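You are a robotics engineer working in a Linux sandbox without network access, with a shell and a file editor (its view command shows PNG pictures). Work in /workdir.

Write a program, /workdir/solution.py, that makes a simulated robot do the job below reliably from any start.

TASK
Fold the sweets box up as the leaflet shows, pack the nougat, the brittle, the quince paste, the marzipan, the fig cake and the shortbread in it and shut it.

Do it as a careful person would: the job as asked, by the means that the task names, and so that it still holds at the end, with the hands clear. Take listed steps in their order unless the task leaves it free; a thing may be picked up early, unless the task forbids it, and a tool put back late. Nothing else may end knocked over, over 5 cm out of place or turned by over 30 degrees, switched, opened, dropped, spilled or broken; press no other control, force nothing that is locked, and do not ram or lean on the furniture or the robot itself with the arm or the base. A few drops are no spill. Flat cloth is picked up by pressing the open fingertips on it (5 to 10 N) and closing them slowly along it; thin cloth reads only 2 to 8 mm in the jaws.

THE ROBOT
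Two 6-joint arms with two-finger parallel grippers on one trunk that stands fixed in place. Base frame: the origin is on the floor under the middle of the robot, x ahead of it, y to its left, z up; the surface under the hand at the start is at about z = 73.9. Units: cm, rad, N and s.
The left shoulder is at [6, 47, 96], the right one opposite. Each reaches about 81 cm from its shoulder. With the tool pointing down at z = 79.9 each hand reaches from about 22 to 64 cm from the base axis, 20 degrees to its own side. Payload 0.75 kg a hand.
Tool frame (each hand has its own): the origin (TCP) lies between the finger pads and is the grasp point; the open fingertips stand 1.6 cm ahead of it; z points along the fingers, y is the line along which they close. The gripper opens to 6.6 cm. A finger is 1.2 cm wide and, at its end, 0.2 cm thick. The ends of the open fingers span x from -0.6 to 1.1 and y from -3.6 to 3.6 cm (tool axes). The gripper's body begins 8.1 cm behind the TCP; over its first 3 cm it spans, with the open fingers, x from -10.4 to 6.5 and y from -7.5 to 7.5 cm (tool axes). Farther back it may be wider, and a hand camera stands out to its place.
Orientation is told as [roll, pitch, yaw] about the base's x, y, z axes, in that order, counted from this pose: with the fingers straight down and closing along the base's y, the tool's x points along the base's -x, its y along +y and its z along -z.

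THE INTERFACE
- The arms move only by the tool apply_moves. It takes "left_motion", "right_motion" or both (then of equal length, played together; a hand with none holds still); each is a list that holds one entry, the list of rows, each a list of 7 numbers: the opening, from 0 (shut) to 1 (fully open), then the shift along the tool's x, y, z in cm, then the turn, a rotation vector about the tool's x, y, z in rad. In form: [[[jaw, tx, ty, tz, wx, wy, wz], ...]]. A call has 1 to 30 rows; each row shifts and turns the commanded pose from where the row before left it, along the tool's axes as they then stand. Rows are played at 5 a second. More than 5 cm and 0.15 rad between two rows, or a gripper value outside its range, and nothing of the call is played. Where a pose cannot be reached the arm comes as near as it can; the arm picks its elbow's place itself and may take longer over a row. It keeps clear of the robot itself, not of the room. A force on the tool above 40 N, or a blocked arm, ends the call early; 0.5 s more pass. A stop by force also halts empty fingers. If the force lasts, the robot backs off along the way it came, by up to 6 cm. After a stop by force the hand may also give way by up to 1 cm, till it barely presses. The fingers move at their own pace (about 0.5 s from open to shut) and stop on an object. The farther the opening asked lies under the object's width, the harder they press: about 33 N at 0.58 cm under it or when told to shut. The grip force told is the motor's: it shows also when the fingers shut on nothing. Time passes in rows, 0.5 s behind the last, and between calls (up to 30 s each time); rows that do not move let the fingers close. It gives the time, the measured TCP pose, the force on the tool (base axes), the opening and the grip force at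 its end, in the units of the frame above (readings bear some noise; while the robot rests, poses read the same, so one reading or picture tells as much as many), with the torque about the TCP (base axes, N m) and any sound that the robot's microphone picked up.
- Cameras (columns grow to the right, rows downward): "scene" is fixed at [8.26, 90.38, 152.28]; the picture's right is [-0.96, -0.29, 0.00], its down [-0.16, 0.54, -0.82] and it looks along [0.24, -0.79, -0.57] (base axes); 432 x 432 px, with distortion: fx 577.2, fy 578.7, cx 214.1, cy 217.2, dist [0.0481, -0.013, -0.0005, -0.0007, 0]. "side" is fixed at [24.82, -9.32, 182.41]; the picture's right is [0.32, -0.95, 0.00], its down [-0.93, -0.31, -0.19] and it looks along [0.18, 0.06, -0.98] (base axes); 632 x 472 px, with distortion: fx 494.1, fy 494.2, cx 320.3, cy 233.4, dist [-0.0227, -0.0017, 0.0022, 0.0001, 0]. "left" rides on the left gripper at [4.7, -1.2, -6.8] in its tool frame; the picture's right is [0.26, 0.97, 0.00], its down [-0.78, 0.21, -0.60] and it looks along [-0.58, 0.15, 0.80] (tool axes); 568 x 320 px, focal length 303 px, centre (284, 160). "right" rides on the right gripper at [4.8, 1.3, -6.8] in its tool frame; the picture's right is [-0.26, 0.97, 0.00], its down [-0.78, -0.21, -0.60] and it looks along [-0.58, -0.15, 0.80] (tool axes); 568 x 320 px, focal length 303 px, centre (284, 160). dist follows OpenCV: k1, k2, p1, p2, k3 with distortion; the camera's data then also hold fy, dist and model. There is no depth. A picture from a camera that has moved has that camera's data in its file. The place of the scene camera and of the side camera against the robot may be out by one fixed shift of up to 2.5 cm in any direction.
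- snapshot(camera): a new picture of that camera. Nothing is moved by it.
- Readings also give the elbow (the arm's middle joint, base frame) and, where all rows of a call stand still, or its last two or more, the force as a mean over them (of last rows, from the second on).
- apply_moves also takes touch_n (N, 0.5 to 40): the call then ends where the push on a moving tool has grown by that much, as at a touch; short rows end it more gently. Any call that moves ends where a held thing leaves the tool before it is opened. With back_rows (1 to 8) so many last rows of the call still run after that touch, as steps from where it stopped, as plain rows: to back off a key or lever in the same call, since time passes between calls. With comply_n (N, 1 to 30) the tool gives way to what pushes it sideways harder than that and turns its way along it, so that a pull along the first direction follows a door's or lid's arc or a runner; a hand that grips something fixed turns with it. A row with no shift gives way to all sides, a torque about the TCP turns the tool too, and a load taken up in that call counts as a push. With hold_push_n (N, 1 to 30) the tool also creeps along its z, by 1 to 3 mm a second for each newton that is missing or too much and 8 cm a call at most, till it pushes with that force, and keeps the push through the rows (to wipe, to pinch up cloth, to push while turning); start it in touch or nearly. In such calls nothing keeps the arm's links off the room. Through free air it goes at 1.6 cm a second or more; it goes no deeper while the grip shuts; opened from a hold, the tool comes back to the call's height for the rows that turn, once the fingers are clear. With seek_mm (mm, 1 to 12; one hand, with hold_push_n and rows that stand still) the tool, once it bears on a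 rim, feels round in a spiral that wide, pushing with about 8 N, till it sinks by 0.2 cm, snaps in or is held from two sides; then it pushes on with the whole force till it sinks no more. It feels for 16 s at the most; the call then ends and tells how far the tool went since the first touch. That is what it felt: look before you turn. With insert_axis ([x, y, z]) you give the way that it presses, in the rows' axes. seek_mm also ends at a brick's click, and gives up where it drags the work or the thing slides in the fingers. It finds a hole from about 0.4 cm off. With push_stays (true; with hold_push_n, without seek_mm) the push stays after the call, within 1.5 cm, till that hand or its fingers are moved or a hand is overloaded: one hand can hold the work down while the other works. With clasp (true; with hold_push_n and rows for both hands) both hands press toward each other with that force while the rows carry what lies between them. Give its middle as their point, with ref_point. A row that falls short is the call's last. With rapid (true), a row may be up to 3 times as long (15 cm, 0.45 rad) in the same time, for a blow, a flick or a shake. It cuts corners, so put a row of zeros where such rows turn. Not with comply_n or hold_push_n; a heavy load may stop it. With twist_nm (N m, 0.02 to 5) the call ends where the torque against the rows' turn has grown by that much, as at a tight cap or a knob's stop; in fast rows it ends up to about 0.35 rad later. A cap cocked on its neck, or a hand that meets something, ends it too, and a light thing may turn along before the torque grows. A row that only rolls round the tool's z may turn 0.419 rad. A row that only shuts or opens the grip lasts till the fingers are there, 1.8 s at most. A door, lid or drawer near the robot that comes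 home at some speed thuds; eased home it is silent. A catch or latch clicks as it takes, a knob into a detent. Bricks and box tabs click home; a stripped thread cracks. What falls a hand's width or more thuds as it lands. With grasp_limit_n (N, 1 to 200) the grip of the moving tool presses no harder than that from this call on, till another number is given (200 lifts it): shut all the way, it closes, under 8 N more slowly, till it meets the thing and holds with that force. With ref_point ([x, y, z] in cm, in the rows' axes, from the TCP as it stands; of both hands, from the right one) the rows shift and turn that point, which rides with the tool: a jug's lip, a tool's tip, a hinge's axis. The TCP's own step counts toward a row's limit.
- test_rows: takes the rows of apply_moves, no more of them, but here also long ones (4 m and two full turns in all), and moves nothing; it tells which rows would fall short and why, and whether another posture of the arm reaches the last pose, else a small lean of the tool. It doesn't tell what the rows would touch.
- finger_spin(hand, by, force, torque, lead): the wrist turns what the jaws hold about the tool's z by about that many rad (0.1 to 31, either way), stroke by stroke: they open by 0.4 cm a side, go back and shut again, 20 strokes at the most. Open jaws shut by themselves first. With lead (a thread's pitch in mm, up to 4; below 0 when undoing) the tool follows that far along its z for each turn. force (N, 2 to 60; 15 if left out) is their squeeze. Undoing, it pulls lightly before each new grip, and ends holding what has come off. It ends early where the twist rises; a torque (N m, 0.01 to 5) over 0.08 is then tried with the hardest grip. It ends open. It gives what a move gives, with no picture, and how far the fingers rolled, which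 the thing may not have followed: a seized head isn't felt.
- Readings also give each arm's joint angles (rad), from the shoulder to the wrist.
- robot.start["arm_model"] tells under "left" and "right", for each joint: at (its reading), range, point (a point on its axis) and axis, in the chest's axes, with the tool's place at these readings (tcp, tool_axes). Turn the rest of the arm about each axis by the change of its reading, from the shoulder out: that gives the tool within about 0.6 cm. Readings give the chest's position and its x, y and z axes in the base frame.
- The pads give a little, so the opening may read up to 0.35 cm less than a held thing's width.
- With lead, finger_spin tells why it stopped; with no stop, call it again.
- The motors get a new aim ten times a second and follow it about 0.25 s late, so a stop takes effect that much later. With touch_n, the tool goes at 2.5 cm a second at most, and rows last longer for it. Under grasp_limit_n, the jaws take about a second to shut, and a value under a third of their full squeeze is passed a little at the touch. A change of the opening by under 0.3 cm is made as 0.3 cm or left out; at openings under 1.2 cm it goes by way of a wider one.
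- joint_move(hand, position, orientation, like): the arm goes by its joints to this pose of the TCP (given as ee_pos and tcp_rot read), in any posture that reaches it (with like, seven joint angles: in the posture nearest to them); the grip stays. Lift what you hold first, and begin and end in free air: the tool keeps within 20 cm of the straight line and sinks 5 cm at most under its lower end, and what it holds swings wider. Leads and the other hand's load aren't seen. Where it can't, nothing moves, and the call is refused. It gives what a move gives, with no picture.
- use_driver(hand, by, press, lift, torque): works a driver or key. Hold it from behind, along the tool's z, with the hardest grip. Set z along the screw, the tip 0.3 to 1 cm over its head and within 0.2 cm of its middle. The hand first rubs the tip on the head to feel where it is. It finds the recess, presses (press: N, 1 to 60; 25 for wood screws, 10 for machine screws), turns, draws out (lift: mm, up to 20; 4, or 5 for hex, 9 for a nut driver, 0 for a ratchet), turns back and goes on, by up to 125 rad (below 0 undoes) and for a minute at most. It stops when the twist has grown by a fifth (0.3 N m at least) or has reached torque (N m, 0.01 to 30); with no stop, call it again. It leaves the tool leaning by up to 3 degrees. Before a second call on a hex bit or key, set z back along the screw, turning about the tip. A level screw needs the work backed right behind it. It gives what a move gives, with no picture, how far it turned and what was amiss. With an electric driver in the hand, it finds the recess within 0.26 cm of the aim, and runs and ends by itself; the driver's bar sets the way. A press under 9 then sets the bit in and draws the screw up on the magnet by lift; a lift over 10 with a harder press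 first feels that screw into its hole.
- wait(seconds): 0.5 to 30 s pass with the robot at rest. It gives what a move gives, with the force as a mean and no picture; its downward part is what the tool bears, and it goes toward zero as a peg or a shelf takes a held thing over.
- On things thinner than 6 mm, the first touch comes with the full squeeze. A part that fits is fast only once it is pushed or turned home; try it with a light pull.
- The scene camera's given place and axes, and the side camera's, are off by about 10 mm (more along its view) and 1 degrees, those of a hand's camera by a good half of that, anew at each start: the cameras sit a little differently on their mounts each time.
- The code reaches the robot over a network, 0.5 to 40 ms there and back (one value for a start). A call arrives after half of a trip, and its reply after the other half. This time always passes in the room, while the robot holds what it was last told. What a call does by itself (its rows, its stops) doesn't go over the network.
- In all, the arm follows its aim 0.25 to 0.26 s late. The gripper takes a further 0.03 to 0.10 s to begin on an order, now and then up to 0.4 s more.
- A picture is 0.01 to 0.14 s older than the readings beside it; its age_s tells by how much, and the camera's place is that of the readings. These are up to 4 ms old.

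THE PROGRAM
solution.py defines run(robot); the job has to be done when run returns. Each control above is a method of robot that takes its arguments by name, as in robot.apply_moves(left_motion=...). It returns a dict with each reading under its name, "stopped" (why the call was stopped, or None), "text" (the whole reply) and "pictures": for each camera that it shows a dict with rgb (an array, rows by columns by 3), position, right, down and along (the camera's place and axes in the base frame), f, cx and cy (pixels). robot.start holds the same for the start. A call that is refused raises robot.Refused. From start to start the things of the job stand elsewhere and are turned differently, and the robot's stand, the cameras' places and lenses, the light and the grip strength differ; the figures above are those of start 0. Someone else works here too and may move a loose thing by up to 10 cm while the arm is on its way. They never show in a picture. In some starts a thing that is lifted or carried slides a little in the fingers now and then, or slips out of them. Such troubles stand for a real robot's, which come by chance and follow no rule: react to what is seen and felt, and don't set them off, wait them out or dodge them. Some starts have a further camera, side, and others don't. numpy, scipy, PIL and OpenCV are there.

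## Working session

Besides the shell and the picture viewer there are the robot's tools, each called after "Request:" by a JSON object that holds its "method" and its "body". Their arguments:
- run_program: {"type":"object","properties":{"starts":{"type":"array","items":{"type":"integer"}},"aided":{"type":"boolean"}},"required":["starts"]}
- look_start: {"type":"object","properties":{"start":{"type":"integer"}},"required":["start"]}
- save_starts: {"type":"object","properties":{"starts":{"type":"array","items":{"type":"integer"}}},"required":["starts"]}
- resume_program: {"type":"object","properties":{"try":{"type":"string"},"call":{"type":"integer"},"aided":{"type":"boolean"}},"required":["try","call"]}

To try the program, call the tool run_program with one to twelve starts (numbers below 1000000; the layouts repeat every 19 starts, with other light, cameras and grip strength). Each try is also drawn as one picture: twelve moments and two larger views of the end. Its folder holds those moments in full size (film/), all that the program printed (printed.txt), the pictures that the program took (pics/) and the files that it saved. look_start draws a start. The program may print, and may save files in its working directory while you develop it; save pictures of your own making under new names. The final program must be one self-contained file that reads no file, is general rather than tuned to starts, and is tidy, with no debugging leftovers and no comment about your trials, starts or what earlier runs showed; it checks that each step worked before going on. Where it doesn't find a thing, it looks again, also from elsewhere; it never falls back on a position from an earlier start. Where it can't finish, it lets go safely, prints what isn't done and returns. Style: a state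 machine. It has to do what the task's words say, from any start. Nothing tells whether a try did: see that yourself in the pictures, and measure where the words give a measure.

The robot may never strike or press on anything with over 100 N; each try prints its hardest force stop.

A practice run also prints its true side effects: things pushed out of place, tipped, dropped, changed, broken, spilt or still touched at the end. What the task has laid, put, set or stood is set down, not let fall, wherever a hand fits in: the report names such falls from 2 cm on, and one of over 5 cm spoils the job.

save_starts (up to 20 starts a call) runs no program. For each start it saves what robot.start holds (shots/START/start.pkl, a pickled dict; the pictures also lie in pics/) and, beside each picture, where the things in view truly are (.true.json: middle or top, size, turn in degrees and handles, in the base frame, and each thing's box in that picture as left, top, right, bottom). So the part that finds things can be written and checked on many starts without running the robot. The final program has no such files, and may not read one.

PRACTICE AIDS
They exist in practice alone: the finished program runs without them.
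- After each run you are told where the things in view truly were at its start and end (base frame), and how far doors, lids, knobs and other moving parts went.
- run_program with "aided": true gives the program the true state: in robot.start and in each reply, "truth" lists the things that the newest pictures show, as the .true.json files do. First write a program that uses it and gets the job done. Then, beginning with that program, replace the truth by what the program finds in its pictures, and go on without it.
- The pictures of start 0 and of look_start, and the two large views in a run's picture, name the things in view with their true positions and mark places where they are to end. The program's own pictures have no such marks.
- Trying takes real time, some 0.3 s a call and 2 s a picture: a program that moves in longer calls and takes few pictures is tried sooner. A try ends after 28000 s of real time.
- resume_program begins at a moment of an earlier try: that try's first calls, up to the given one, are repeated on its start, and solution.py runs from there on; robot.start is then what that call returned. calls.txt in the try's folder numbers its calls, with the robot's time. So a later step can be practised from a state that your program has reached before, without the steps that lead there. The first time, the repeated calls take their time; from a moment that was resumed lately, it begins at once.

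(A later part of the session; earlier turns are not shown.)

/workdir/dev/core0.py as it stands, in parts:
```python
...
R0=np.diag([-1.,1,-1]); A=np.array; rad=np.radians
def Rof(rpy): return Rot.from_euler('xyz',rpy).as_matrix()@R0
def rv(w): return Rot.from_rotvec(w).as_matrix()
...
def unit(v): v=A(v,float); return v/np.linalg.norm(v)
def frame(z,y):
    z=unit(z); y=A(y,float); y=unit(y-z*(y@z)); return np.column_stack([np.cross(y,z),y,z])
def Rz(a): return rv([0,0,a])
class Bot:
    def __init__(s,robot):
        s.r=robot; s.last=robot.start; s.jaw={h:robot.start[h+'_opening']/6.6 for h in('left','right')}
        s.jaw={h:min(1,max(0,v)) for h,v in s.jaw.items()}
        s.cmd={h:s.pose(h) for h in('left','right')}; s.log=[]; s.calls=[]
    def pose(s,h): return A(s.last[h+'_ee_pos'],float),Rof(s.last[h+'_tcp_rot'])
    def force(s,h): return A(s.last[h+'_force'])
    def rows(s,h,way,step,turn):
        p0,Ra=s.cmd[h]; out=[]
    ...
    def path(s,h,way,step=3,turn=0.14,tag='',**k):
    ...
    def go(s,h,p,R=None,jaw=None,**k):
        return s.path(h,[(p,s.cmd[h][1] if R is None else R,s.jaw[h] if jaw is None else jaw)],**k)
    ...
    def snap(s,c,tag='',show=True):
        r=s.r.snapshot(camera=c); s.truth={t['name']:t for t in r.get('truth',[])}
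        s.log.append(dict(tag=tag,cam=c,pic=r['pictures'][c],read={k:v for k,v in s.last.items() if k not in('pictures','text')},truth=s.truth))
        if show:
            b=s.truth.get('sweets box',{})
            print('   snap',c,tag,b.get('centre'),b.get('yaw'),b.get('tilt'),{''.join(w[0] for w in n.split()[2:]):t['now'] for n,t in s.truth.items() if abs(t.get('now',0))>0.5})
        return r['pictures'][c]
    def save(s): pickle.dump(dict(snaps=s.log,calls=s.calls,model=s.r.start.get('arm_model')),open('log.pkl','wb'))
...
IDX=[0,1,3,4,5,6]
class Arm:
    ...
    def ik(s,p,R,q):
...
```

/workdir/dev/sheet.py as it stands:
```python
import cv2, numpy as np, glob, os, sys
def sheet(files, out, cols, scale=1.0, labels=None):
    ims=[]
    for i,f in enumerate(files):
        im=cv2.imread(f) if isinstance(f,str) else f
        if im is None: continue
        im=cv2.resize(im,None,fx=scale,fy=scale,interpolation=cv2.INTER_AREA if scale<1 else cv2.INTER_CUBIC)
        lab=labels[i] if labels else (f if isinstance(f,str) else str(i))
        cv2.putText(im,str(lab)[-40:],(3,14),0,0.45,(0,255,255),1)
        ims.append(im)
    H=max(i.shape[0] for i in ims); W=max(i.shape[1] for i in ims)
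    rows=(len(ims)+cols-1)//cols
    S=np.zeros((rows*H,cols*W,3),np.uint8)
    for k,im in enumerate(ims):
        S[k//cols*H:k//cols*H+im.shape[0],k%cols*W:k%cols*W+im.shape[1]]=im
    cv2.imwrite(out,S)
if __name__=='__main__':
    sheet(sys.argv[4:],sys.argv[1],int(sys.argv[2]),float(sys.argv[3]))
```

View /workdir/view/a.png

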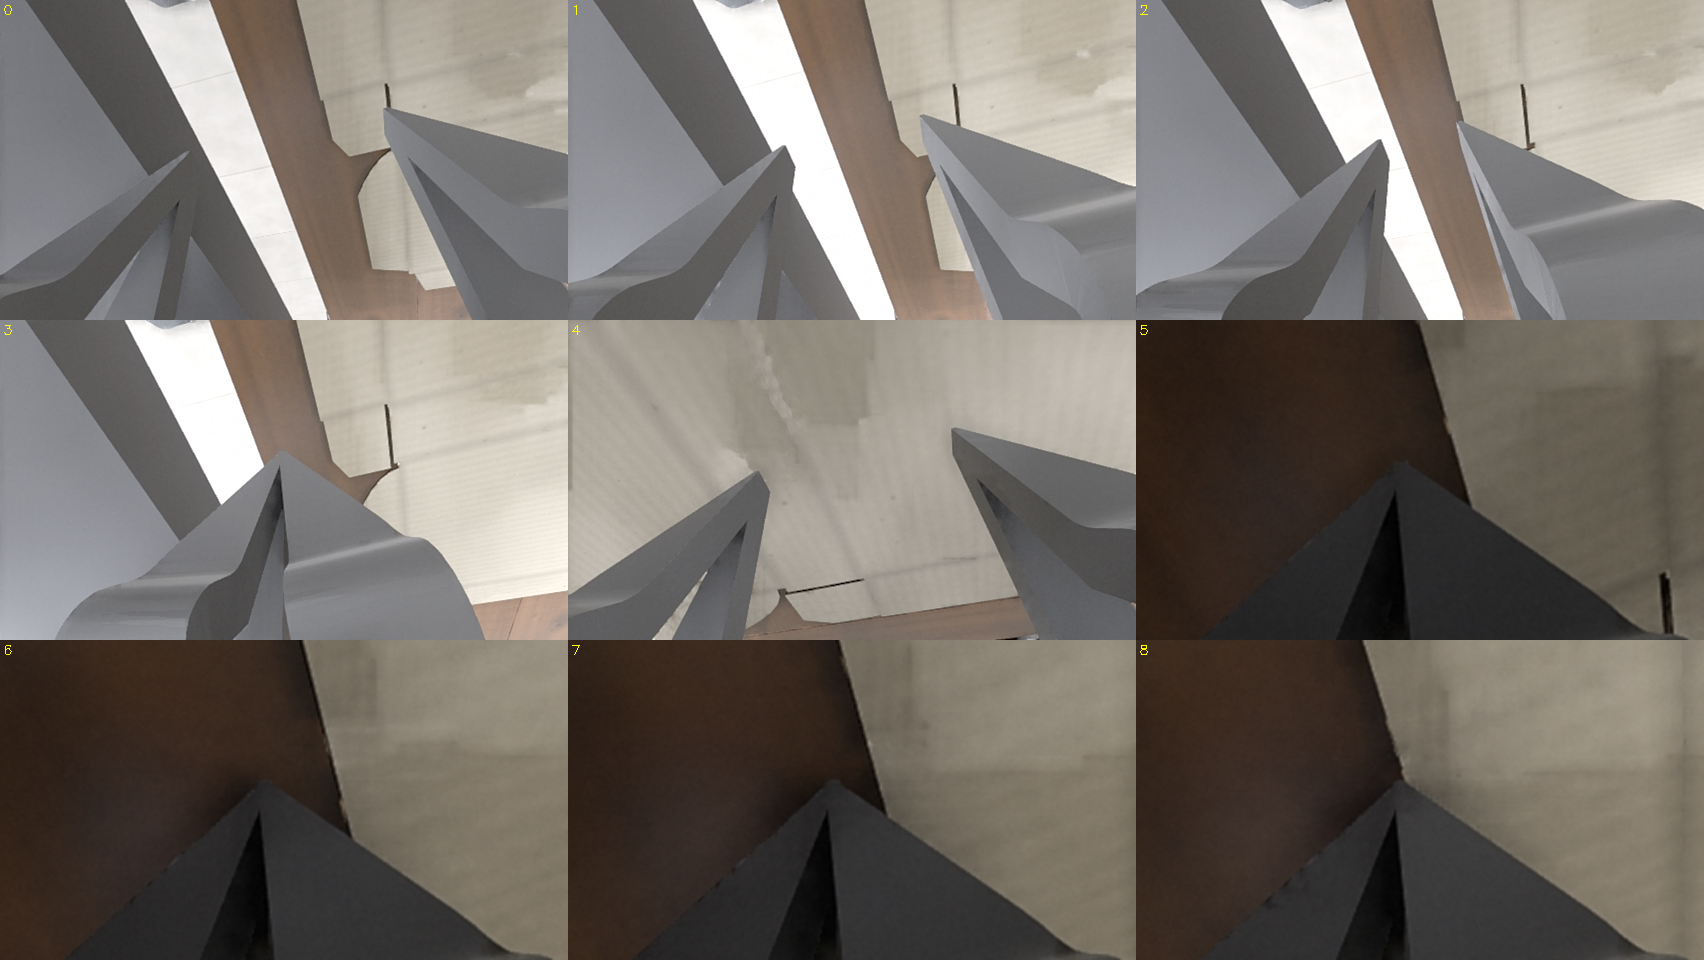

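```bash
cd /workdir; python3 - <<'E'
s=open('/workdir/dev/core0.py').read()
s=s.replace("class Bot:","""import builtins
def print(*a): 
    with open('dbg.txt','a') as f: builtins.print(*a,file=f)
class Bot:""")
open('/workdir/dev/core0.py','w').write(s)
E
cat > solution.py <<'E'
import sys; sys.path.insert(0,'/workdir/dev')
from core0 import *
def run(robot):
    b=Bot(robot); rng=np.random.default_rng(1)
    T={t['name']:t for t in robot.start['truth']}
    c=A(T['sweets box']['centre']); c[2]=73.9
    arm={h:Arm(robot.start['arm_model'][h]) for h in('left','right')}
    b.go('left',[35,25,100])
    b.go('right',c+[-3,-5,8],R0)
    for j in (1,0.75,0.5,0.25,0,1):
        b.go('right',b.cmd['right'][0],jaw=j); b.snap('right','jaw',0)
    for h,N in(('right',22),('left',14)):
        n=0
        while n<N:
            tilt=rng.uniform(0,0.7); az=rng.uniform(0,6.28); yaw=rng.uniform(-1.7,1.7)+(0.5 if h=='right' else -0.9)
            R=rv(tilt*A([np.cos(az),np.sin(az),0]))@Rz(yaw)@R0
            p=A([rng.uniform(30,52),rng.uniform(-45,0) if h=='right' else rng.uniform(-15,10),rng.uniform(82,94)])
            cam=p+R@[4.7,0,-6.8]; al=R@[-0.58,0,0.8]
            if al[2]>-0.75: continue
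            g=cam+al*(74-cam[2])/al[2]
            if abs(g[0]-c[0])>11 or not -28<g[1]-c[1]<14: continue
            if (p+R@[-10,0,-10])[0]>60 or (p+R@[0,0,-12])[0]<28: continue
            q,e=arm[h].ik(p,R,A(b.last[h+'_joint angles'])[IDX])
            if e>0.01 or q[2]<0.35 or abs(q[5])>2.7 or abs(q[3])>1.3 or q[4]<0.3: continue
            b.go(h,p,R); b.snap(h,'cal',0); n+=1
        if h=='right':
            b.go('right',[35,-40,100],R0)
            az=unit([35,-55,0]); t=rad(25)
            RL=frame(az*np.sin(t)+A([0,0,-np.cos(t)]),np.cross([0,0,1],az))
            b.go('left',c+[-3,6,8],RL)
            for j in (1,0.75,0.5,0.25,0,1):
                b.go('left',b.cmd['left'][0],jaw=j); b.snap('left','jaw',0)
    b.go('left',[35,25,100],R0)
    b.snap('side'); b.snap('scene')
    b.save()
E
```

```text
(no output)
```

Request:
{"method": "run_program", "body": {"starts": [17,14,1], "aided": true}}

```text
start 17: the program ran to its end; ended at 103 s after 103 calls; force stops 0; side effects: none; picture: runs/005_start17/film.png
truly, at the start (base frame, cm): sweets box middle [41.2, -15.1, 74.0], turned -179.0 degrees; nougat middle [28.4, 10.8, 74.8], turned 5.0 degrees; sweets box inside top [41.2, -15.3, 74.2], turned -179.0 degrees; brittle middle [29.3, 21.3, 74.8], turned -24.0 degrees; quince paste middle [39.0, 9.9, 74.8], turned -4.0 degrees; marzipan middle [40.4, 23.0, 74.8], turned -30.0 degrees; fig cake middle [56.7, 9.2, 74.8], turned 20.0 degrees; shortbread middle [48.5, 11.5, 74.8], turned 36.0 degrees; sweets box inner wall middle [40.9, 3.0, 74.0], turned to 0.0 degrees (shut 90.0, open 0.0); sweets box right side middle [28.6, -15.4, 74.0], turned to 0.0 degrees (shut 90.0, open 0.0); sweets box wall top middle [40.9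, 0.3, 74.0], turned to -0.0 degrees (shut 90.0, open 0.0); sweets box right front ear middle [28.4, -2.6, 74.0], turned to -0.0 degrees (shut 90.0, open 0.0); sweets box front wall middle [41.0, -2.5, 74.0], turned to -0.0 degrees (shut 90.0, open 0.0); sweets box right back ear middle [28.8, -27.9, 74.0], turned to 0.0 degrees (shut 90.0, open 0.0); sweets box back wall middle [41.4, -27.8, 74.0], turned to -0.0 degrees (shut 90.0, open 0.0); sweets box left side middle [53.8, -14.9, 74.0], turned to 0.0 degrees (shut 90.0, open 0.0)
truly, at the end (base frame, cm): sweets box middle [41.2, -15.1, 74.0], turned -179.0 degrees; nougat middle [28.4, 10.8, 74.8], turned 5.0 degrees; sweets box inside top [41.2, -15.3, 74.2], turned -179.0 degrees; brittle middle [29.3, 21.3, 74.8], turned -24.0 degrees; quince paste middle [39.0, 9.9, 74.8], turned -4.0 degrees; marzipan middle [40.4, 23.0, 74.8], turned -30.0 degrees; fig cake middle [56.7, 9.2, 74.8], turned 20.0 degrees; shortbread middle [48.5, 11.5, 74.8], turned 36.0 degrees; sweets box right lid wing middle [30.0, -40.4, 74.0], turned to 0.0 degrees (shut 90.0, open 0.0); sweets box lid middle [41.7, -39.9, 74.0], turned to 0.0 degrees (shut 90.0, open 0.0); sweets box lid flap middle [41.9, -51.5, 74.0], turned to 0.0 degrees (shut 90.0, open 0.0); sweets box right back ear middle [28.8, -27.9, 74.0], turned to 0.0 degrees (shut 90.0, open 0.0); sweets box back wall middle [41.4, -27.8, 74.0], turned to -0.0 degrees (shut 90.0, open 0.0); sweets box left lid wing middle [53.3, -40.0, 74.0], turned to 0.0 degrees (shut 90.0, open 0.0); sweets box left back ear middle [54.0, -27.5, 74.0], turned to 0.0 degrees (shut 90.0, open 0.0); sweets box inner wall middle [40.9, 3.0, 74.0], turned to 0.0 degrees (shut 90.0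, open 0.0)
truly, parts that move: sweets box inner wall turns from 90 (shut) to 0 (open) degrees: 0 at the start, 0 to 0 on the way, 0 at the end; sweets box right side turns from 90 (shut) to 0 (open) degrees: 0 at the start, 0 to 0 on the way, 0 at the end; sweets box wall top turns from 90 (shut) to 0 (open) degrees: -0 at the start, -0 to -0 on the way, -0 at the end; sweets box right front ear turns from 90 (shut) to 0 (open) degrees: -0 at the start, -0 to -0 on the way, -0 at the end; sweets box front wall turns from 90 (shut) to 0 (open) degrees: -0 at the start, -0 to -0 on the way, -0 at the end; sweets box right back ear turns from 90 (shut) to 0 (open) degrees: 0 at the start, 0 to 0 on the way, 0 at the end; sweets box back wall turns from 90 (shut) to 0 (open) degrees: -0 at the start, -0 to -0 on the way, -0 at the end; sweets box left side turns from 90 (shut) to 0 (open) degrees: 0 at the start, 0 to 0 on the way, 0 at the end

start 14: the program ran to its end; ended at 101 s after 103 calls; force stops 0; side effects: none; picture: runs/005_start14/film.png
truly, at the start (base frame, cm): sweets box middle [40.3, -16.4, 74.0], turned -177.0 degrees; nougat middle [33.1, 10.0, 74.8], turned -15.0 degrees; sweets box inside top [40.3, -16.6, 74.2], turned -177.0 degrees; brittle middle [40.0, 17.1, 74.8], turned -15.0 degrees; quince paste middle [55.3, 8.4, 74.8], turned 10.0 degrees; marzipan middle [50.1, 16.4, 74.8], turned 10.0 degrees; fig cake middle [59.5, 15.9, 74.8], turned -5.0 degrees; shortbread middle [61.7, 25.7, 74.8], turned 34.0 degrees; sweets box front wall middle [39.7, -3.8, 74.0], turned to -0.0 degrees (shut 90.0, open 0.0); sweets box right front ear middle [27.1, -4.3, 74.0], turned to -0.0 degrees (shut 90.0, open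 0.0); sweets box wall top middle [39.6, -1.0, 74.0], turned to -0.0 degrees (shut 90.0, open 0.0); sweets box inner wall middle [39.4, 1.7, 74.0], turned to 0.0 degrees (shut 90.0, open 0.0); sweets box right side middle [27.7, -17.1, 74.0], turned to 0.0 degrees (shut 90.0, open 0.0); sweets box left front ear middle [52.3, -3.1, 74.0], turned to -0.0 degrees (shut 90.0, open 0.0); sweets box left side middle [52.9, -15.8, 74.0], turned to 0.0 degrees (shut 90.0, open 0.0); sweets box back wall middle [40.9, -29.0, 74.0], turned to -0.0 degrees (shut 90.0, open 0.0)
truly, at the end (base frame, cm): sweets box middle [40.3, -16.4, 74.0], turned -177.0 degrees; nougat middle [33.1, 10.0, 74.8], turned -15.0 degrees; sweets box inside top [40.3, -16.6, 74.2], turned -177.0 degrees; brittle middle [40.0, 17.1, 74.8], turned -15.0 degrees; quince paste middle [55.3, 8.4, 74.8], turned 10.0 degrees; marzipan middle [50.1, 16.4, 74.8], turned 10.0 degrees; fig cake middle [59.5, 15.9, 74.8], turned -5.0 degrees; shortbread middle [61.7, 25.7, 74.8], turned 34.0 degrees; sweets box right lid wing middle [29.9, -42.0, 74.0], turned to 0.0 degrees (shut 90.0, open 0.0); sweets box lid middle [41.5, -41.1, 74.0], turned to 0.0 degrees (shut 90.0, open 0.0); sweets box right back ear middle [28.4, -29.6, 74.0], turned to 0.0 degrees (shut 90.0, open 0.0); sweets box back wall middle [40.9, -29.0, 74.0], turned to -0.0 degrees (shut 90.0, open 0.0); sweets box lid flap middle [42.1, -52.8, 74.0], turned to 0.0 degrees (shut 90.0, open 0.0); sweets box left lid wing middle [53.2, -40.9, 74.0], turned to 0.0 degrees (shut 90.0, open 0.0); sweets box left back ear middle [53.5, -28.4, 74.0], turned to 0.0 degrees (shut 90.0, open 0.0); sweets box inner wall middle [39.4, 1.7, 74.0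], turned to 0.0 degrees (shut 90.0, open 0.0)
truly, parts that move: sweets box front wall turns from 90 (shut) to 0 (open) degrees: -0 at the start, -0 to -0 on the way, -0 at the end; sweets box right front ear turns from 90 (shut) to 0 (open) degrees: -0 at the start, -0 to -0 on the way, -0 at the end; sweets box wall top turns from 90 (shut) to 0 (open) degrees: -0 at the start, -0 to -0 on the way, -0 at the end; sweets box inner wall turns from 90 (shut) to 0 (open) degrees: 0 at the start, 0 to 0 on the way, 0 at the end; sweets box right side turns from 90 (shut) to 0 (open) degrees: 0 at the start, 0 to 0 on the way, 0 at the end; sweets box left front ear turns from 90 (shut) to 0 (open) degrees: -0 at the start, -0 to -0 on the way, -0 at the end; sweets box left side turns from 90 (shut) to 0 (open) degrees: 0 at the start, 0 to 0 on the way, 0 at the end; sweets box back wall turns from 90 (shut) to 0 (open) degrees: -0 at the start, -0 to -0 on the way, -0 at the end

start 1: the program ran to its end; ended at 100 s after 103 calls; force stops 0; side effects: none; picture: runs/005_start1/film.png
truly, at the start (base frame, cm): sweets box middle [40.7, -16.8, 74.0], turned 176.0 degrees; nougat middle [41.2, 8.7, 74.8], turned -7.0 degrees; sweets box inside top [40.7, -16.9, 74.2], turned 176.0 degrees; brittle middle [47.4, 31.9, 74.8], turned 30.0 degrees; quince paste middle [52.3, 6.7, 74.8], turned -7.0 degrees; marzipan middle [46.7, 23.5, 74.8], turned -8.0 degrees; fig cake middle [55.4, 15.0, 74.8], turned 10.0 degrees; shortbread middle [59.2, 22.9, 74.8], turned 17.0 degrees; sweets box right front ear middle [29.0, -3.2, 74.0], turned to -0.0 degrees (shut 90.0, open 0.0); sweets box front wall middle [41.6, -4.2, 74.0], turned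 to -0.0 degrees (shut 90.0, open 0.0); sweets box right side middle [28.2, -15.9, 74.0], turned to 0.0 degrees (shut 90.0, open 0.0); sweets box wall top middle [41.8, -1.4, 74.0], turned to -0.0 degrees (shut 90.0, open 0.0); sweets box inner wall middle [42.0, 1.3, 74.0], turned to 0.0 degrees (shut 90.0, open 0.0); sweets box left front ear middle [54.2, -4.9, 74.0], turned to -0.0 degrees (shut 90.0, open 0.0); sweets box right back ear middle [27.3, -28.4, 74.0], turned to 0.0 degrees (shut 90.0, open 0.0); sweets box left side middle [53.3, -17.6, 74.0], turned to 0.0 degrees (shut 90.0, open 0.0)
truly, at the end (base frame, cm): sweets box middle [40.7, -16.8, 74.0], turned 176.0 degrees; nougat middle [41.2, 8.7, 74.8], turned -7.0 degrees; sweets box inside top [40.7, -16.9, 74.2], turned 176.0 degrees; brittle middle [47.4, 31.9, 74.8], turned 30.0 degrees; quince paste middle [52.3, 6.7, 74.8], turned -7.0 degrees; marzipan middle [46.7, 23.5, 74.8], turned -8.0 degrees; fig cake middle [55.4, 15.0, 74.8], turned 10.0 degrees; shortbread middle [59.2, 22.9, 74.8], turned 17.0 degrees; sweets box lid middle [39.1, -41.4, 74.0], turned to 0.0 degrees (shut 90.0, open 0.0); sweets box right lid wing middle [27.4, -41.0, 74.0], turned to 0.0 degrees (shut 90.0, open 0.0); sweets box back wall middle [39.9, -29.4, 74.0], turned to -0.0 degrees (shut 90.0, open 0.0); sweets box right back ear middle [27.3, -28.4, 74.0], turned to 0.0 degrees (shut 90.0, open 0.0); sweets box lid flap middle [38.3, -53.1, 74.0], turned to 0.0 degrees (shut 90.0, open 0.0); sweets box left lid wing middle [50.6, -42.6, 74.0], turned to 0.0 degrees (shut 90.0, open 0.0); sweets box left back ear middle [52.4, -30.2, 74.0], turned to 0.0 degrees (shut 90.0, open 0.0); sweets box right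 side middle [28.2, -15.9, 74.0], turned to 0.0 degrees (shut 90.0, open 0.0)
truly, parts that move: sweets box right front ear turns from 90 (shut) to 0 (open) degrees: -0 at the start, -0 to -0 on the way, -0 at the end; sweets box front wall turns from 90 (shut) to 0 (open) degrees: -0 at the start, -0 to -0 on the way, -0 at the end; sweets box right side turns from 90 (shut) to 0 (open) degrees: 0 at the start, 0 to 0 on the way, 0 at the end; sweets box wall top turns from 90 (shut) to 0 (open) degrees: -0 at the start, -0 to -0 on the way, -0 at the end; sweets box inner wall turns from 90 (shut) to 0 (open) degrees: 0 at the start, 0 to 0 on the way, 0 at the end; sweets box left front ear turns from 90 (shut) to 0 (open) degrees: -0 at the start, -0 to -0 on the way, -0 at the end; sweets box right back ear turns from 90 (shut) to 0 (open) degrees: 0 at the start, 0 to 0 on the way, 0 at the end; sweets box left side turns from 90 (shut) to 0 (open) degrees: 0 at the start, 0 to 0 on the way, 0 at the end
```

```bash
ls /workdir/runs
```

```text
002_start0
003_start17
004_start17
005_start1
005_start14
005_start17
```

```bash
cd /workdir; cat > dev/fingerfit.py <<'E'
import pickle,cv2,numpy as np,sys
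sys.path.insert(0,'/workdir/dev')
from core0 import Rof,rv,lg,A,unit
from scipy.optimize import least_squares
from scipy.ndimage import map_coordinates
from sheet import sheet
np.set_printoptions(precision=3,suppress=True,linewidth=200)
sets=[]
for run in ('005_start17','005_start14','005_start1'):
    L=pickle.load(open(f'/workdir/runs/{run}/log.pkl','rb'))['snaps']
    for h in('right','left'):
        S=[s for s in L if s['tag']=='jaw' and s['cam']==h][:4]
        s=S[0]; R=Rof(s['read'][h+'_tcp_rot']); p=s['pic']
        sets.append(dict(name=run+h,pos=R.T@(p['position']-s['read'][h+'_ee_pos']),R=A([p['right'],p['down'],p['along']])@R,f=p['f'],
          ims=[(cv2.GaussianBlur(s['pic']['rgb'].astype(np.float32)[:,:,:2].mean(2),(0,0),0.8),s['read'][h+'_opening'],s['pic']['rgb']) for s in S]))
def verts(g,open_,sg):
    w,t,x1,y1,x2,y2,x3,y3,y0,y4=g
    V=A([[-w,0,1.6],[w,0,1.6],[w,t,1.6],[-w,t,1.6],[x1,y1,-1],[x3,y3,-1],[x2,y2,-1],[x1,y4,-1]])
    V[:,1]=sg*(V[:,1]+open_/2+y0); return V
def proj(S,c,P):
    q=(P-S['pos']-c[:3])@(S['R']@rv(c[3:])).T
    return q[...,:2]/q[...,2:]*S['f']+[284-0.5,160-0.5]
g0=A([0.6,0.2,-1.0,0.1,1.3,0.9,1.3,0.1,0,0.9]); g=g0.copy(); C=np.zeros((len(sets),6))
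def collect(rng):
    obs=[]
    for k,S in enumerate(sets):
        for im,o,_ in S['ims']:
            for sg in(-1,1):
                uv=proj(S,C[k],verts(g,o,sg)); H=cv2.convexHull(uv.astype(np.float32),returnPoints=False).ravel(); ctr=uv.mean(0)
                for a,b in zip(H,np.roll(H,-1)):
                    if a>3 and b>3: continue
                    d=uv[b]-uv[a]; Ln=np.linalg.norm(d); n=A([d[1],-d[0]])/Ln
                    if n@(uv[a]-ctr)<0: n=-n
                    for t in np.arange(2.5,Ln-2,4)/Ln:
                        x=uv[a]+t*d; ts=np.arange(-rng,rng+.1,.5); pts=x+ts[:,None]*n
                        if pts.min()<1 or pts[:,0].max()>566 or pts[:,1].max()>318: continue
                        pr=map_coordinates(im,pts[:,::-1].T,order=1); gr=np.gradient(pr); i=np.argmax(gr[1:-1])+1
                        if gr[i]<4: continue
                        off=0.5*(gr[i-1]-gr[i+1])/(gr[i-1]-2*gr[i]+gr[i+1]-1e-6)
                        obs.append((k,o,sg,a,b,*(x+(ts[i]+0.5*np.clip(off,-1,1))*n)))
    return A(obs)
for it,rng in enumerate((30,25,20,12,8,5,3,3)):
    O=collect(rng); groups={}
    for i,o in enumerate(O): groups.setdefault(tuple(o[:3]),[]).append(i)
    def res(x):
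        g=x[:10]; C=x[10:].reshape(-1,6); r=np.zeros(len(O))
        for (k,o,sg),I in groups.items():
            uv=proj(sets[int(k)],C[int(k)],verts(g,o,sg)); a=uv[O[I,3].astype(int)]; b=uv[O[I,4].astype(int)]; d=b-a; e=O[I,5:]-a
            r[I]=(d[:,0]*e[:,1]-d[:,1]*e[:,0])/np.linalg.norm(d,axis=1)
        return np.r_[r,(g-g0)/(0.02 if it<2 else 0.3),(C/A([.4,.4,.4,.004,.004,.004])).ravel()]
    sol=least_squares(res,np.r_[g,C.ravel()],loss='soft_l1',f_scale=rng/6,max_nfev=15); g=sol.x[:10]; C=sol.x[10:].reshape(-1,6)
    print(rng,len(O),np.median(np.abs(sol.fun[:len(O)])),g)
for S,c in zip(sets,C): print(S['name'],S['pos'],c[:3],np.degrees(c[3:]))
pickle.dump({S['name']:(S['pos']+c[:3],S['R']@rv(c[3:])) for S,c in zip(sets,C)},open('/workdir/dev/mounts.pkl','wb'))
ims=[]
for k,S in enumerate(sets):
    im,o,rgb=S['ims'][k%2]; v=cv2.resize(rgb[:,:,::-1],None,fx=2,fy=2)
    for sg in(-1,1):
        uv=(proj(S,C[k],verts(g,o,sg))+.5)*2-.5
        for a,b in((0,1),(1,2),(2,3),(3,0),(0,4),(1,5),(2,6),(3,7)): cv2.line(v,tuple((uv[a]*16).astype(int)),tuple((uv[b]*16).astype(int)),(0,255,0),1,cv2.LINE_AA,4)
    ims.append(v[120:520,240:960])
sheet(ims,'/workdir/view/a.png',2)
E
python3 dev/fingerfit.py
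```

```text
30 1713 0.3997783833926213 [ 0.501  0.241 -1.188  0.162  1.193  1.032  1.253  0.096  0.029  0.9  ]
25 1799 0.21423097087036574 [ 0.508  0.188 -1.181  0.174  1.137  1.086  1.286  0.12   0.02   0.9  ]
20 1870 0.14900171228363707 [ 0.5    0.167 -1.38   0.241  1.019  1.3    0.961  0.222 -0.004  0.9  ]
12 2068 0.1232234245464195 [ 0.499  0.169 -1.423  0.254  1.011  1.314  1.303  0.248 -0.004  0.9  ]
8 2076 0.11793363553815164 [ 0.499  0.169 -1.427  0.255  1.005  1.325  1.168  0.693 -0.004  0.9  ]
5 2105 0.11234776684265675 [ 0.499  0.169 -1.426  0.255  1.005  1.328  1.212  0.465 -0.005  0.9  ]
3 2108 0.11222304933852162 [ 0.499  0.169 -1.427  0.255  1.004  1.33   1.281  0.096 -0.005  0.9  ]
3 2022 0.1130947097112449 [ 0.498  0.169 -1.421  0.252  1.002  1.333  1.268  0.162 -0.006  0.9  ]
005_start17right [ 4.757  1.214 -6.868] [ 0.761  0.201 -0.211] [-0.49  -0.26   0.407]
005_start17left [ 4.76 -1.22 -6.79] [ 0.479  0.334 -1.119] [-0.335  0.323 -0.075]
005_start14right [ 4.797  1.234 -6.881] [-0.713  0.104 -0.169] [-0.393 -0.204 -0.755]
005_start14left [ 4.706 -1.184 -6.801] [ 0.002  0.357 -0.007] [ 0.385 -0.043  0.239]
005_start1right [ 4.734  1.235 -6.856] [-0.12   0.412 -0.258] [0.05  0.467 0.142]
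005_start1left [ 4.714 -1.295 -6.823] [ 0.152  0.008 -0.168] [-0.308  0.036  0.054]
```

View /workdir/view/a.png

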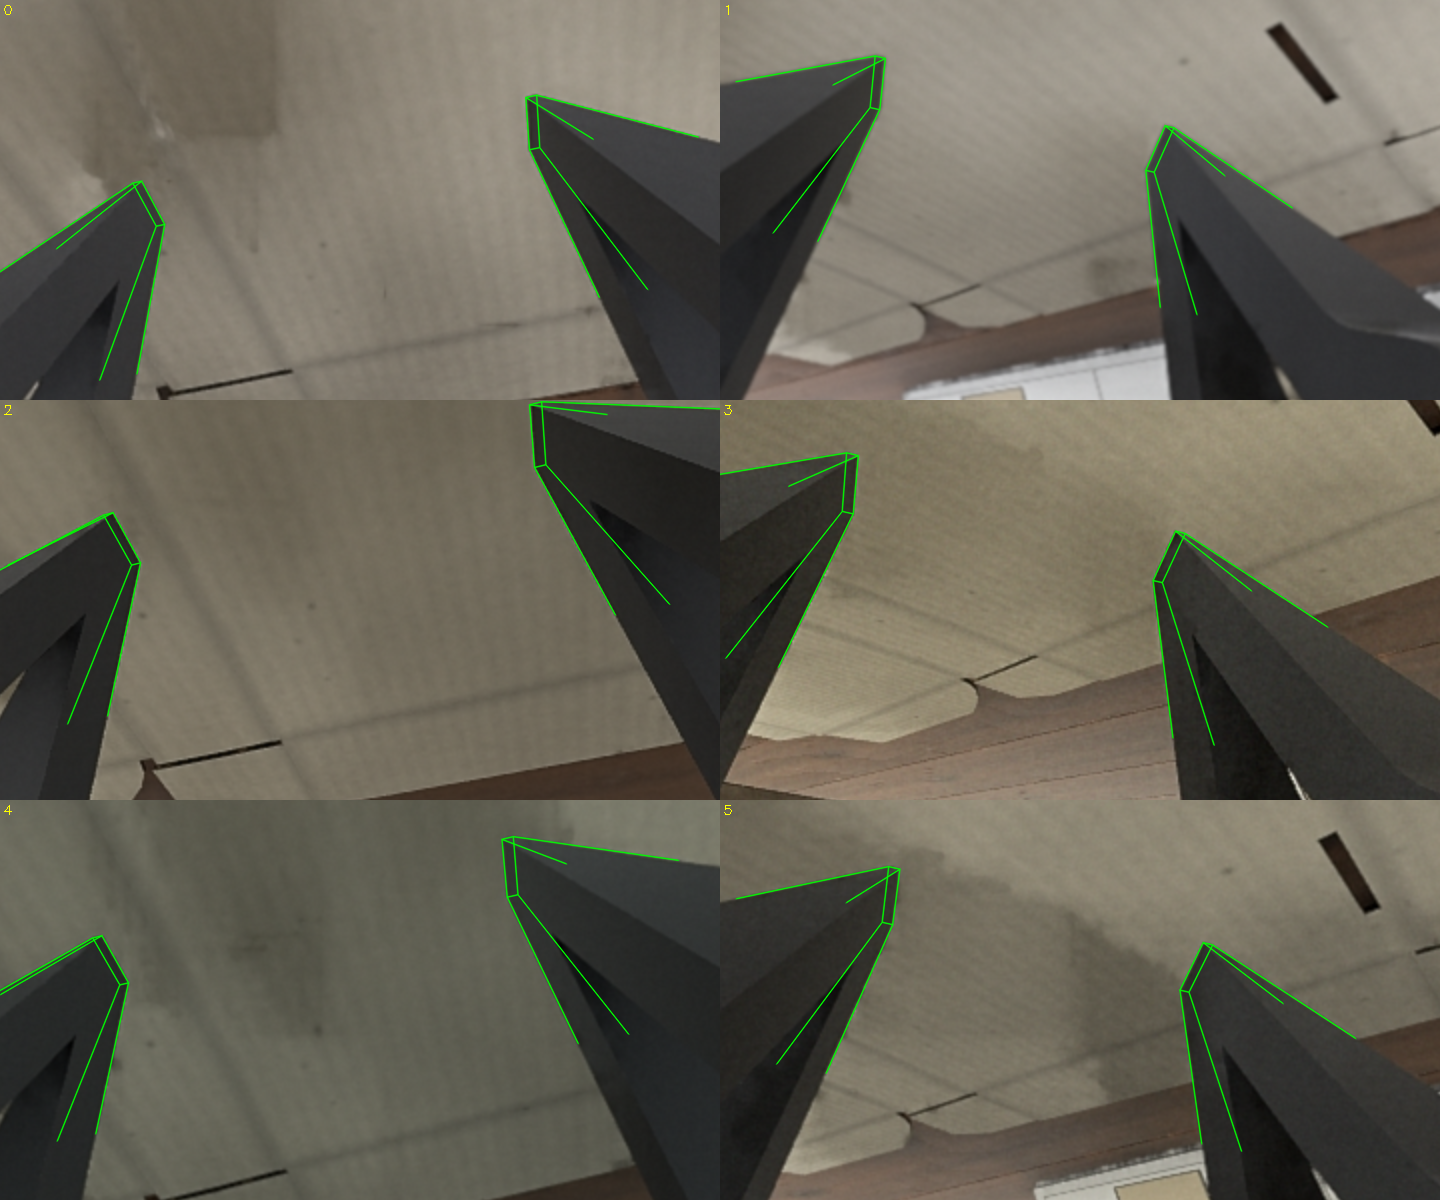

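```bash
cd /workdir
cat > dev/blankfit.py <<'E'
import pickle,cv2,numpy as np,sys
sys.path.insert(0,'/workdir/dev')
from core0 import Rof,rv,lg,A,unit,Rz,Arm,IDX
from scipy.optimize import least_squares
from scipy.ndimage import map_coordinates
from sheet import sheet
np.set_printoptions(precision=2,suppress=True,linewidth=200)
mounts=pickle.load(open('/workdir/dev/mounts.pkl','rb'))
# half outline (u>0), card on the left when walking along; each row: start, end
SEG=A([[0,20.3,4.0,20.3],[4.2,20.65,7.2,20.65],[7.6,20.3,9.85,20.3],[9.85,20.3,9.85,15.9],
 [10.5,15.75,13.9,15.75],[13.9,15.75,14.9,13.9],[14.9,13.9,14.9,10.1],[15.05,9.8,15.05,-9.8],[14.9,-10.1,14.9,-13.5],[14.9,-13.5,13.9,-15.4],[13.9,-15.4,10.5,-15.4],
 [10.2,-15.8,11.6,-16.6],[11.6,-16.6,13.0,-18.4],[13.0,-18.4,13.8,-20.3],[13.8,-20.5,13.8,-32.3],[13.8,-32.3,9.9,-33.7],[9.2,-34.6,8.1,-38.5],[8.1,-38.5,0,-38.5],
 [7.5,9.3,4.0,9.3],[4.0,9.75,7.5,9.75],[10.2,15.0,10.2,10.2],[10.5,10.2,10.5,15.0],[10.1,-10.2,10.1,-15.0],[10.5,-15.0,10.5,-10.2]])
SEG[18]=[4.0,9.3,7.5,9.3]; SEG[19]=[7.5,9.75,4.0,9.75]
def samples(SEG,step=0.5):
    out=[]
    for k,s in enumerate(SEG):
        L=np.hypot(*(s[2:]-s[:2])); n=max(2,int(L/step))
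        for t in (np.arange(n)+.5)/n:
            for sg in(1,-1): out.append((k,t,sg))
    return A(out)
SM=samples(SEG); K=SM[:,0].astype(int)
def pts(SEG):
    s=SEG[K]; p=s[:,:2]+SM[:,1:2]*(s[:,2:]-s[:,:2]); d=s[:,2:]-s[:,:2]; n=np.c_[-d[:,1],d[:,0]]/np.linalg.norm(d,axis=1)[:,None]
    m=np.c_[SM[:,2],np.ones(len(SM))]
    return np.c_[p*m,0*K],np.c_[n*m,0*K]
def proj(pos,R,P,f=303.4):
    q=(P-pos)@R.T; return q[:,:2]/np.maximum(q[:,2:],.5)*f+[283.5,159.5]
def fmask(mt,o):
    M=np.zeros((320,568),np.uint8)
    for sg in(-1,1):
        V=A([[-.5,0,1.6],[.5,0,1.6],[.5,.17,1.6],[-3,.6,-5.5],[1.9,3.4,-5.5],[2.4,0.5,-5.5],[-3,3.4,-5.5],[2,2,-3],[2.8,3.4,-4.5]]); V[:,1]=sg*(V[:,1]+o/2)
        cv2.fillConvexPoly(M,cv2.convexHull(proj(*mt,V).astype(np.int32)),1)
    return cv2.dilate(M,np.ones((7,7)))
def search(im,M,pos,R,P,N,rng):
    uv=proj(pos,R,P); T=np.cross(N,[0,0,1]); t=proj(pos,R,P+T*.1)-uv; n=np.c_[t[:,1],-t[:,0]]; n/=np.linalg.norm(n,axis=1)[:,None]+1e-9
    n*=np.sign(((proj(pos,R,P+N*.1)-uv)*n).sum(1))[:,None]
    ts=np.arange(-rng,rng+.1,.5); X=uv[:,None]+ts[None,:,None]*n[:,None]
    pr=map_coordinates(im,[X[...,1],X[...,0]],order=1,mode='nearest'); bad=map_coordinates(M,[X[...,1],X[...,0]],order=0,cval=1)
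    g=-np.gradient(pr,axis=1)*(bad==0); i=np.argmax(g[:,1:-1]*(1-0.3*np.abs(ts[1:-1])/rng),1)+1; r=np.arange(len(P))
    off=0.5*(g[r,i-1]-g[r,i+1])/(g[r,i-1]-2*g[r,i]+g[r,i+1]-1e-6)
    ok=(g[r,i]>3)&(bad[:,len(ts)//2]==0)&(((P-pos)@R[2])>3)
    return ok,uv+(ts[i]+.5*np.clip(off,-1,1))[:,None]*n,n
V=[]
for run in ('005_start17','005_start14','005_start1'):
    D=pickle.load(open(f'/workdir/runs/{run}/log.pkl','rb')); T=D['snaps'][-2]['truth']
    c=A(T['sweets box']['centre']); d=A(T['sweets box inner wall']['centre'])-T['sweets box lid flap']['centre']; yaw=np.arctan2(-d[0],d[1]); c[2]=74.2; B=Rz(yaw)
    for s in D['snaps']:
        if s['tag']!='cal': continue
        h=s['cam']; mt=mounts[run+h]; Rt=Rof(s['read'][h+'_tcp_rot']); pt=A(s['read'][h+'_ee_pos'])
        im=cv2.GaussianBlur(s['pic']['rgb'].astype(np.float32)[:,:,1],(0,0),0.8)
        V.append(dict(run=run,h=h,s=s,mt=mt,im=im,M=fmask(mt,6.6),pos=B.T@(pt+Rt@mt[0]-c),R=mt[1]@Rt.T@B,B=B,c=c,model=D['model'][h],tip=B.T@(pt-c)))
def cam(v,x): Q=rv(x[3:]); return v['tip']+Q@(v['pos']-v['tip'])+x[:3],v['R']@Q.T
def fit(v,x,ranges,P,N):
    for rng in ranges:
        ok,obs,n=search(v['im'],v['M'],*cam(v,x),P,N,rng)
        if rng>6: ok&=K<18
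        f=lambda x:np.r_[((proj(*cam(v,x),P[ok])-obs[ok])*n[ok]).sum(1),x/A([.7,.7,.7,.06,.06,.06])*max(1,rng/4)]
        sol=least_squares(f,x,loss='cauchy',f_scale=max(.5,rng/6),max_nfev=8); x=sol.x
    v.update(x=x,ok=ok,obs=obs,n=n,r=sol.fun[:-6]); return (np.abs(sol.fun[:-6])<1.5).sum()
P,N=pts(SEG); rs=np.random.default_rng(0)
for v in V:
    best=[(fit(v,np.r_[0,0,0,rs.normal(size=3)*.05*(i>0)],(36,24,16,10,6,4),P,N),v['x']) for i in range(3)]
    fit(v,max(best,key=lambda b:b[0])[1],(4,3),P,N)
S0=SEG.copy(); Nn=S0[:,2:]-S0[:,:2]; Nn=np.c_[-Nn[:,1],Nn[:,0]]/np.linalg.norm(Nn,axis=1)[:,None]
for it in range(8):
    rows=[];rhs=[]
    for v in V:
        ok=v['ok']; 
        if ok.sum()<30 or np.median(np.abs(v['r']))>1: continue
        a=((proj(*cam(v,v['x']),(P+N*.01)[ok])-proj(*cam(v,v['x']),P[ok]))*v['n'][ok]).sum(1)/.01; w=1/np.sqrt(1+v['r']**2)
        J=np.zeros((ok.sum(),2*len(SEG))); r=np.arange(ok.sum()); J[r,2*K[ok]]=a*(1-SM[ok,1])*w; J[r,2*K[ok]+1]=a*SM[ok,1]*w; rows.append(J); rhs.append(-v['r']*w)
    J=np.vstack(rows); d=np.linalg.solve(J.T@J+30*np.eye(J.shape[1]),J.T@np.concatenate(rhs)).reshape(-1,2)
    SEG[:,:2]+=d[:,:1]*Nn; SEG[:,2:]+=d[:,1:]*Nn; P,N=pts(SEG)
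    for v in V: fit(v,v['x'],(5,3),P,N)
print(SEG); print(np.round([np.median(np.abs(v['r'])) for v in V],2))
out=[]
for v in V:
    pos,R=cam(v,v['x']); Rt=(v['mt'][1].T@R@v['B'].T).T; pt=v['B']@pos+v['c']-Rt@v['mt'][0]
    Jn=np.array([(((proj(*cam(v,v['x']+1e-4*e),P[v['ok']])-proj(pos,R,P[v['ok']]))*v['n'][v['ok']]).sum(1))/1e-4 for e in np.eye(6)]).T
    out.append(dict(run=v['run'],h=v['h'],read=v['s']['read'],p=pt,R=Rt,n=v['ok'].sum(),med=np.median(np.abs(v['r'])),model=v['model'],H=Jn.T@Jn,B=v['B']))
pickle.dump(out,open('/workdir/dev/trueposes.pkl','wb'))
ims=[]
for v in V[::12]:
    im=v['s']['pic']['rgb'][:,:,::-1].copy()
    for p in proj(*cam(v,v['x']),P)[v['ok']]: cv2.circle(im,tuple(p.round().astype(int)),1,(0,0,255),-1)
    ims.append(im)
sheet(ims,'/workdir/view/a.png',3)
E
time python3 dev/blankfit.py
```

```text
Traceback (most recent call last):
  File "/workdir/dev/blankfit.py", line 47, in <module>
    c=A(T['sweets box']['centre']); d=A(T['sweets box inner wall']['centre'])-T['sweets box lid flap']['centre']; yaw=np.arctan2(-d[0],d[1]); c[2]=74.2; B=Rz(yaw)
                                        ~^^^^^^^^^^^^^^^^^^^^^^^^^
KeyError: 'sweets box inner wall'

real	0m0.577s
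user	0m0.575s
sys	0m0.180s
```

View /workdir/view/a.png

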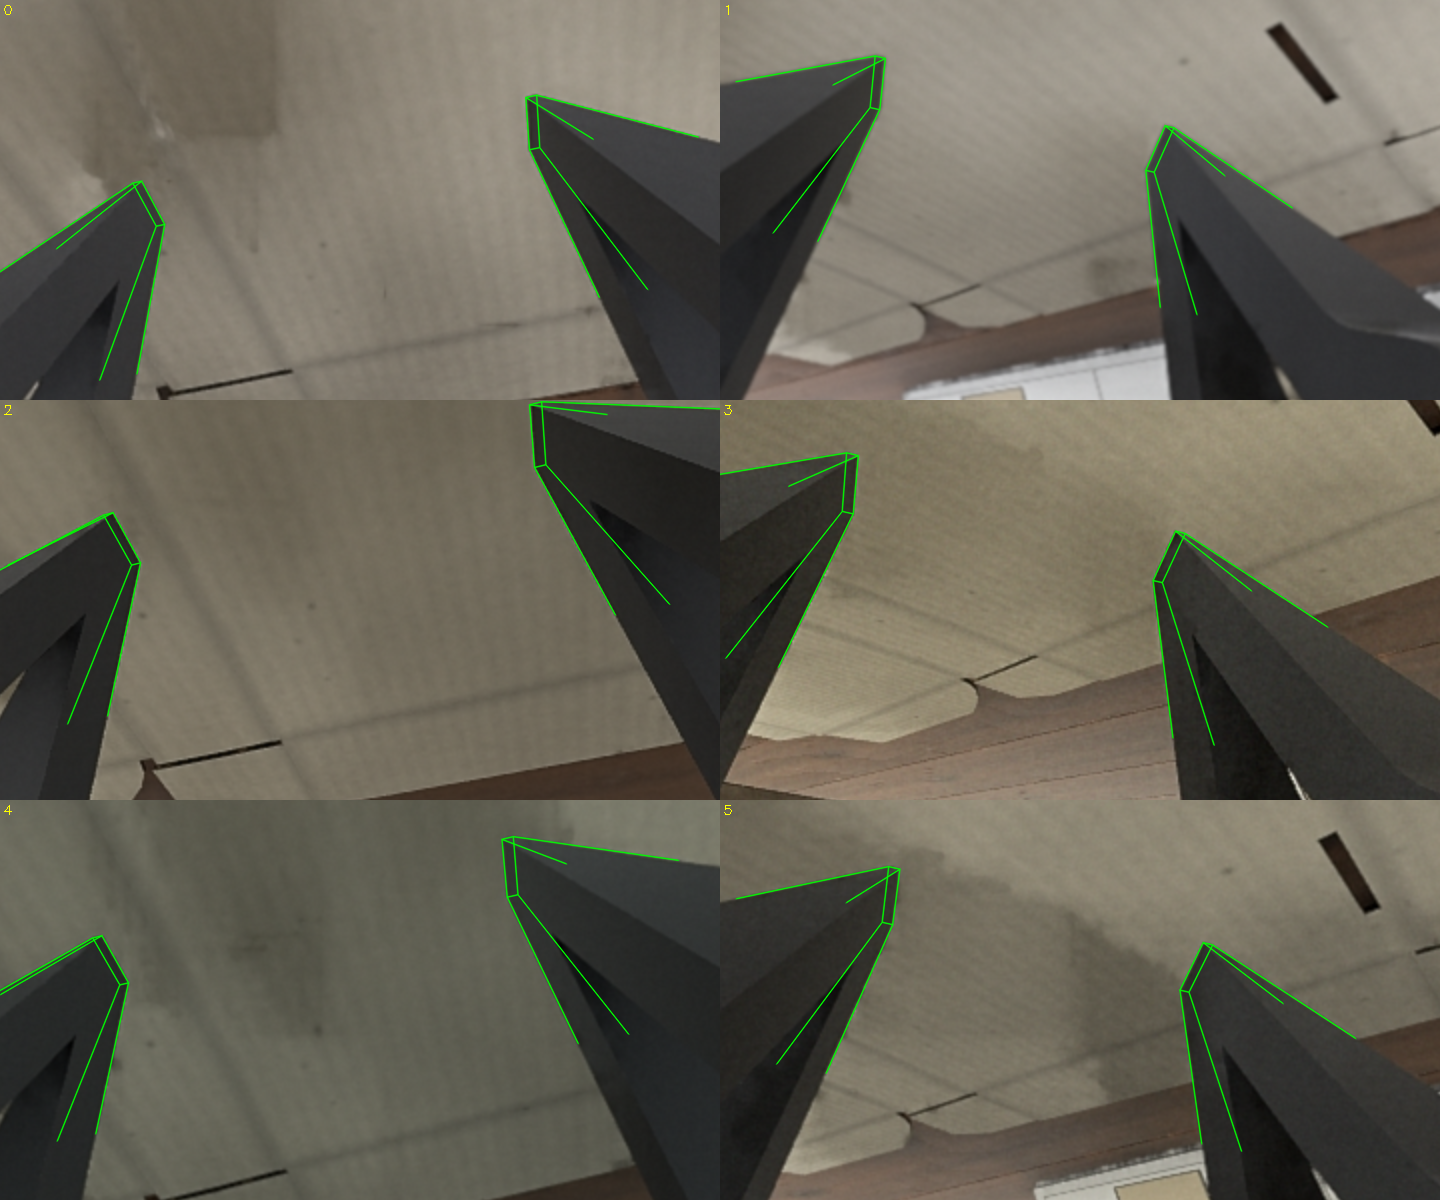

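```bash
cd /workdir; sed -i "s/T=D\['snaps'\]\[-2\]\['truth'\]/T={k:t for s in D['snaps'] for k,t in s['truth'].items()}/" dev/blankfit.py; time python3 dev/blankfit.py
```

```text
[[  0.    20.37   4.    20.38]
 [  4.2   20.67   7.2   20.67]
 [  7.6   20.38   9.85  20.36]
 [  9.58  20.3    9.86  15.9 ]
 [ 10.5   15.78  13.9   15.77]
 [ 13.86  15.73  14.8   13.85]
 [ 14.85  13.9   14.83  10.1 ]
 [ 15.03   9.8   15.05  -9.8 ]
 [ 14.85 -10.1   14.87 -13.5 ]
 [ 14.85 -13.47  13.89 -15.39]
 [ 13.9  -15.45  10.5  -15.45]
 [ 10.27 -15.68  11.61 -16.58]
 [ 11.6  -16.6   12.96 -18.43]
 [ 12.93 -18.43  13.86 -20.28]
 [ 13.81 -20.5   13.82 -32.3 ]
 [ 13.75 -32.15   9.89 -33.68]
 [  9.2  -34.6    8.08 -38.49]
 [  8.1  -38.49   0.   -38.49]
 [  4.     9.26   7.5    9.26]
 [  7.5    9.68   4.     9.67]
 [ 10.28  15.    10.24  10.2 ]
 [ 10.46  10.2   10.47  15.  ]
 [ 10.15 -10.2   10.17 -15.  ]
 [ 10.46 -15.    10.44 -10.2 ]]
[0.07 0.09 0.15 0.07 0.05 0.13 0.07 0.07 0.11 0.09 0.08 0.08 0.07 0.12 0.11 0.09 0.09 0.11 0.07 0.1  0.08 0.09 0.16 0.12 0.1  0.15 0.12 0.13 0.15 0.12 0.17 0.38 0.09 0.1  0.1  0.11 0.16 0.1  0.13
 0.16 0.1  0.08 0.09 0.1  0.06 0.08 0.07 0.07 0.12 0.11 0.12 0.09 0.08 0.07 0.09 0.15 0.11 0.17 0.09 0.08 0.24 0.13 0.12 0.13 0.12 0.1  0.12 0.11 0.12 0.07 0.09 0.11 0.05 0.08 0.11 0.41 0.17 0.13
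 0.14 0.08 0.08 0.07 0.09 0.08 0.07 0.15 0.11 0.11 0.12 0.05 0.1  0.12 0.1  0.09 0.1  0.1  0.21 0.12 0.13 0.11 0.14 0.08 0.17 0.09 0.11 0.12 0.1  0.12]
real	0m15.614s
user	0m16.391s
sys	0m0.211s
```

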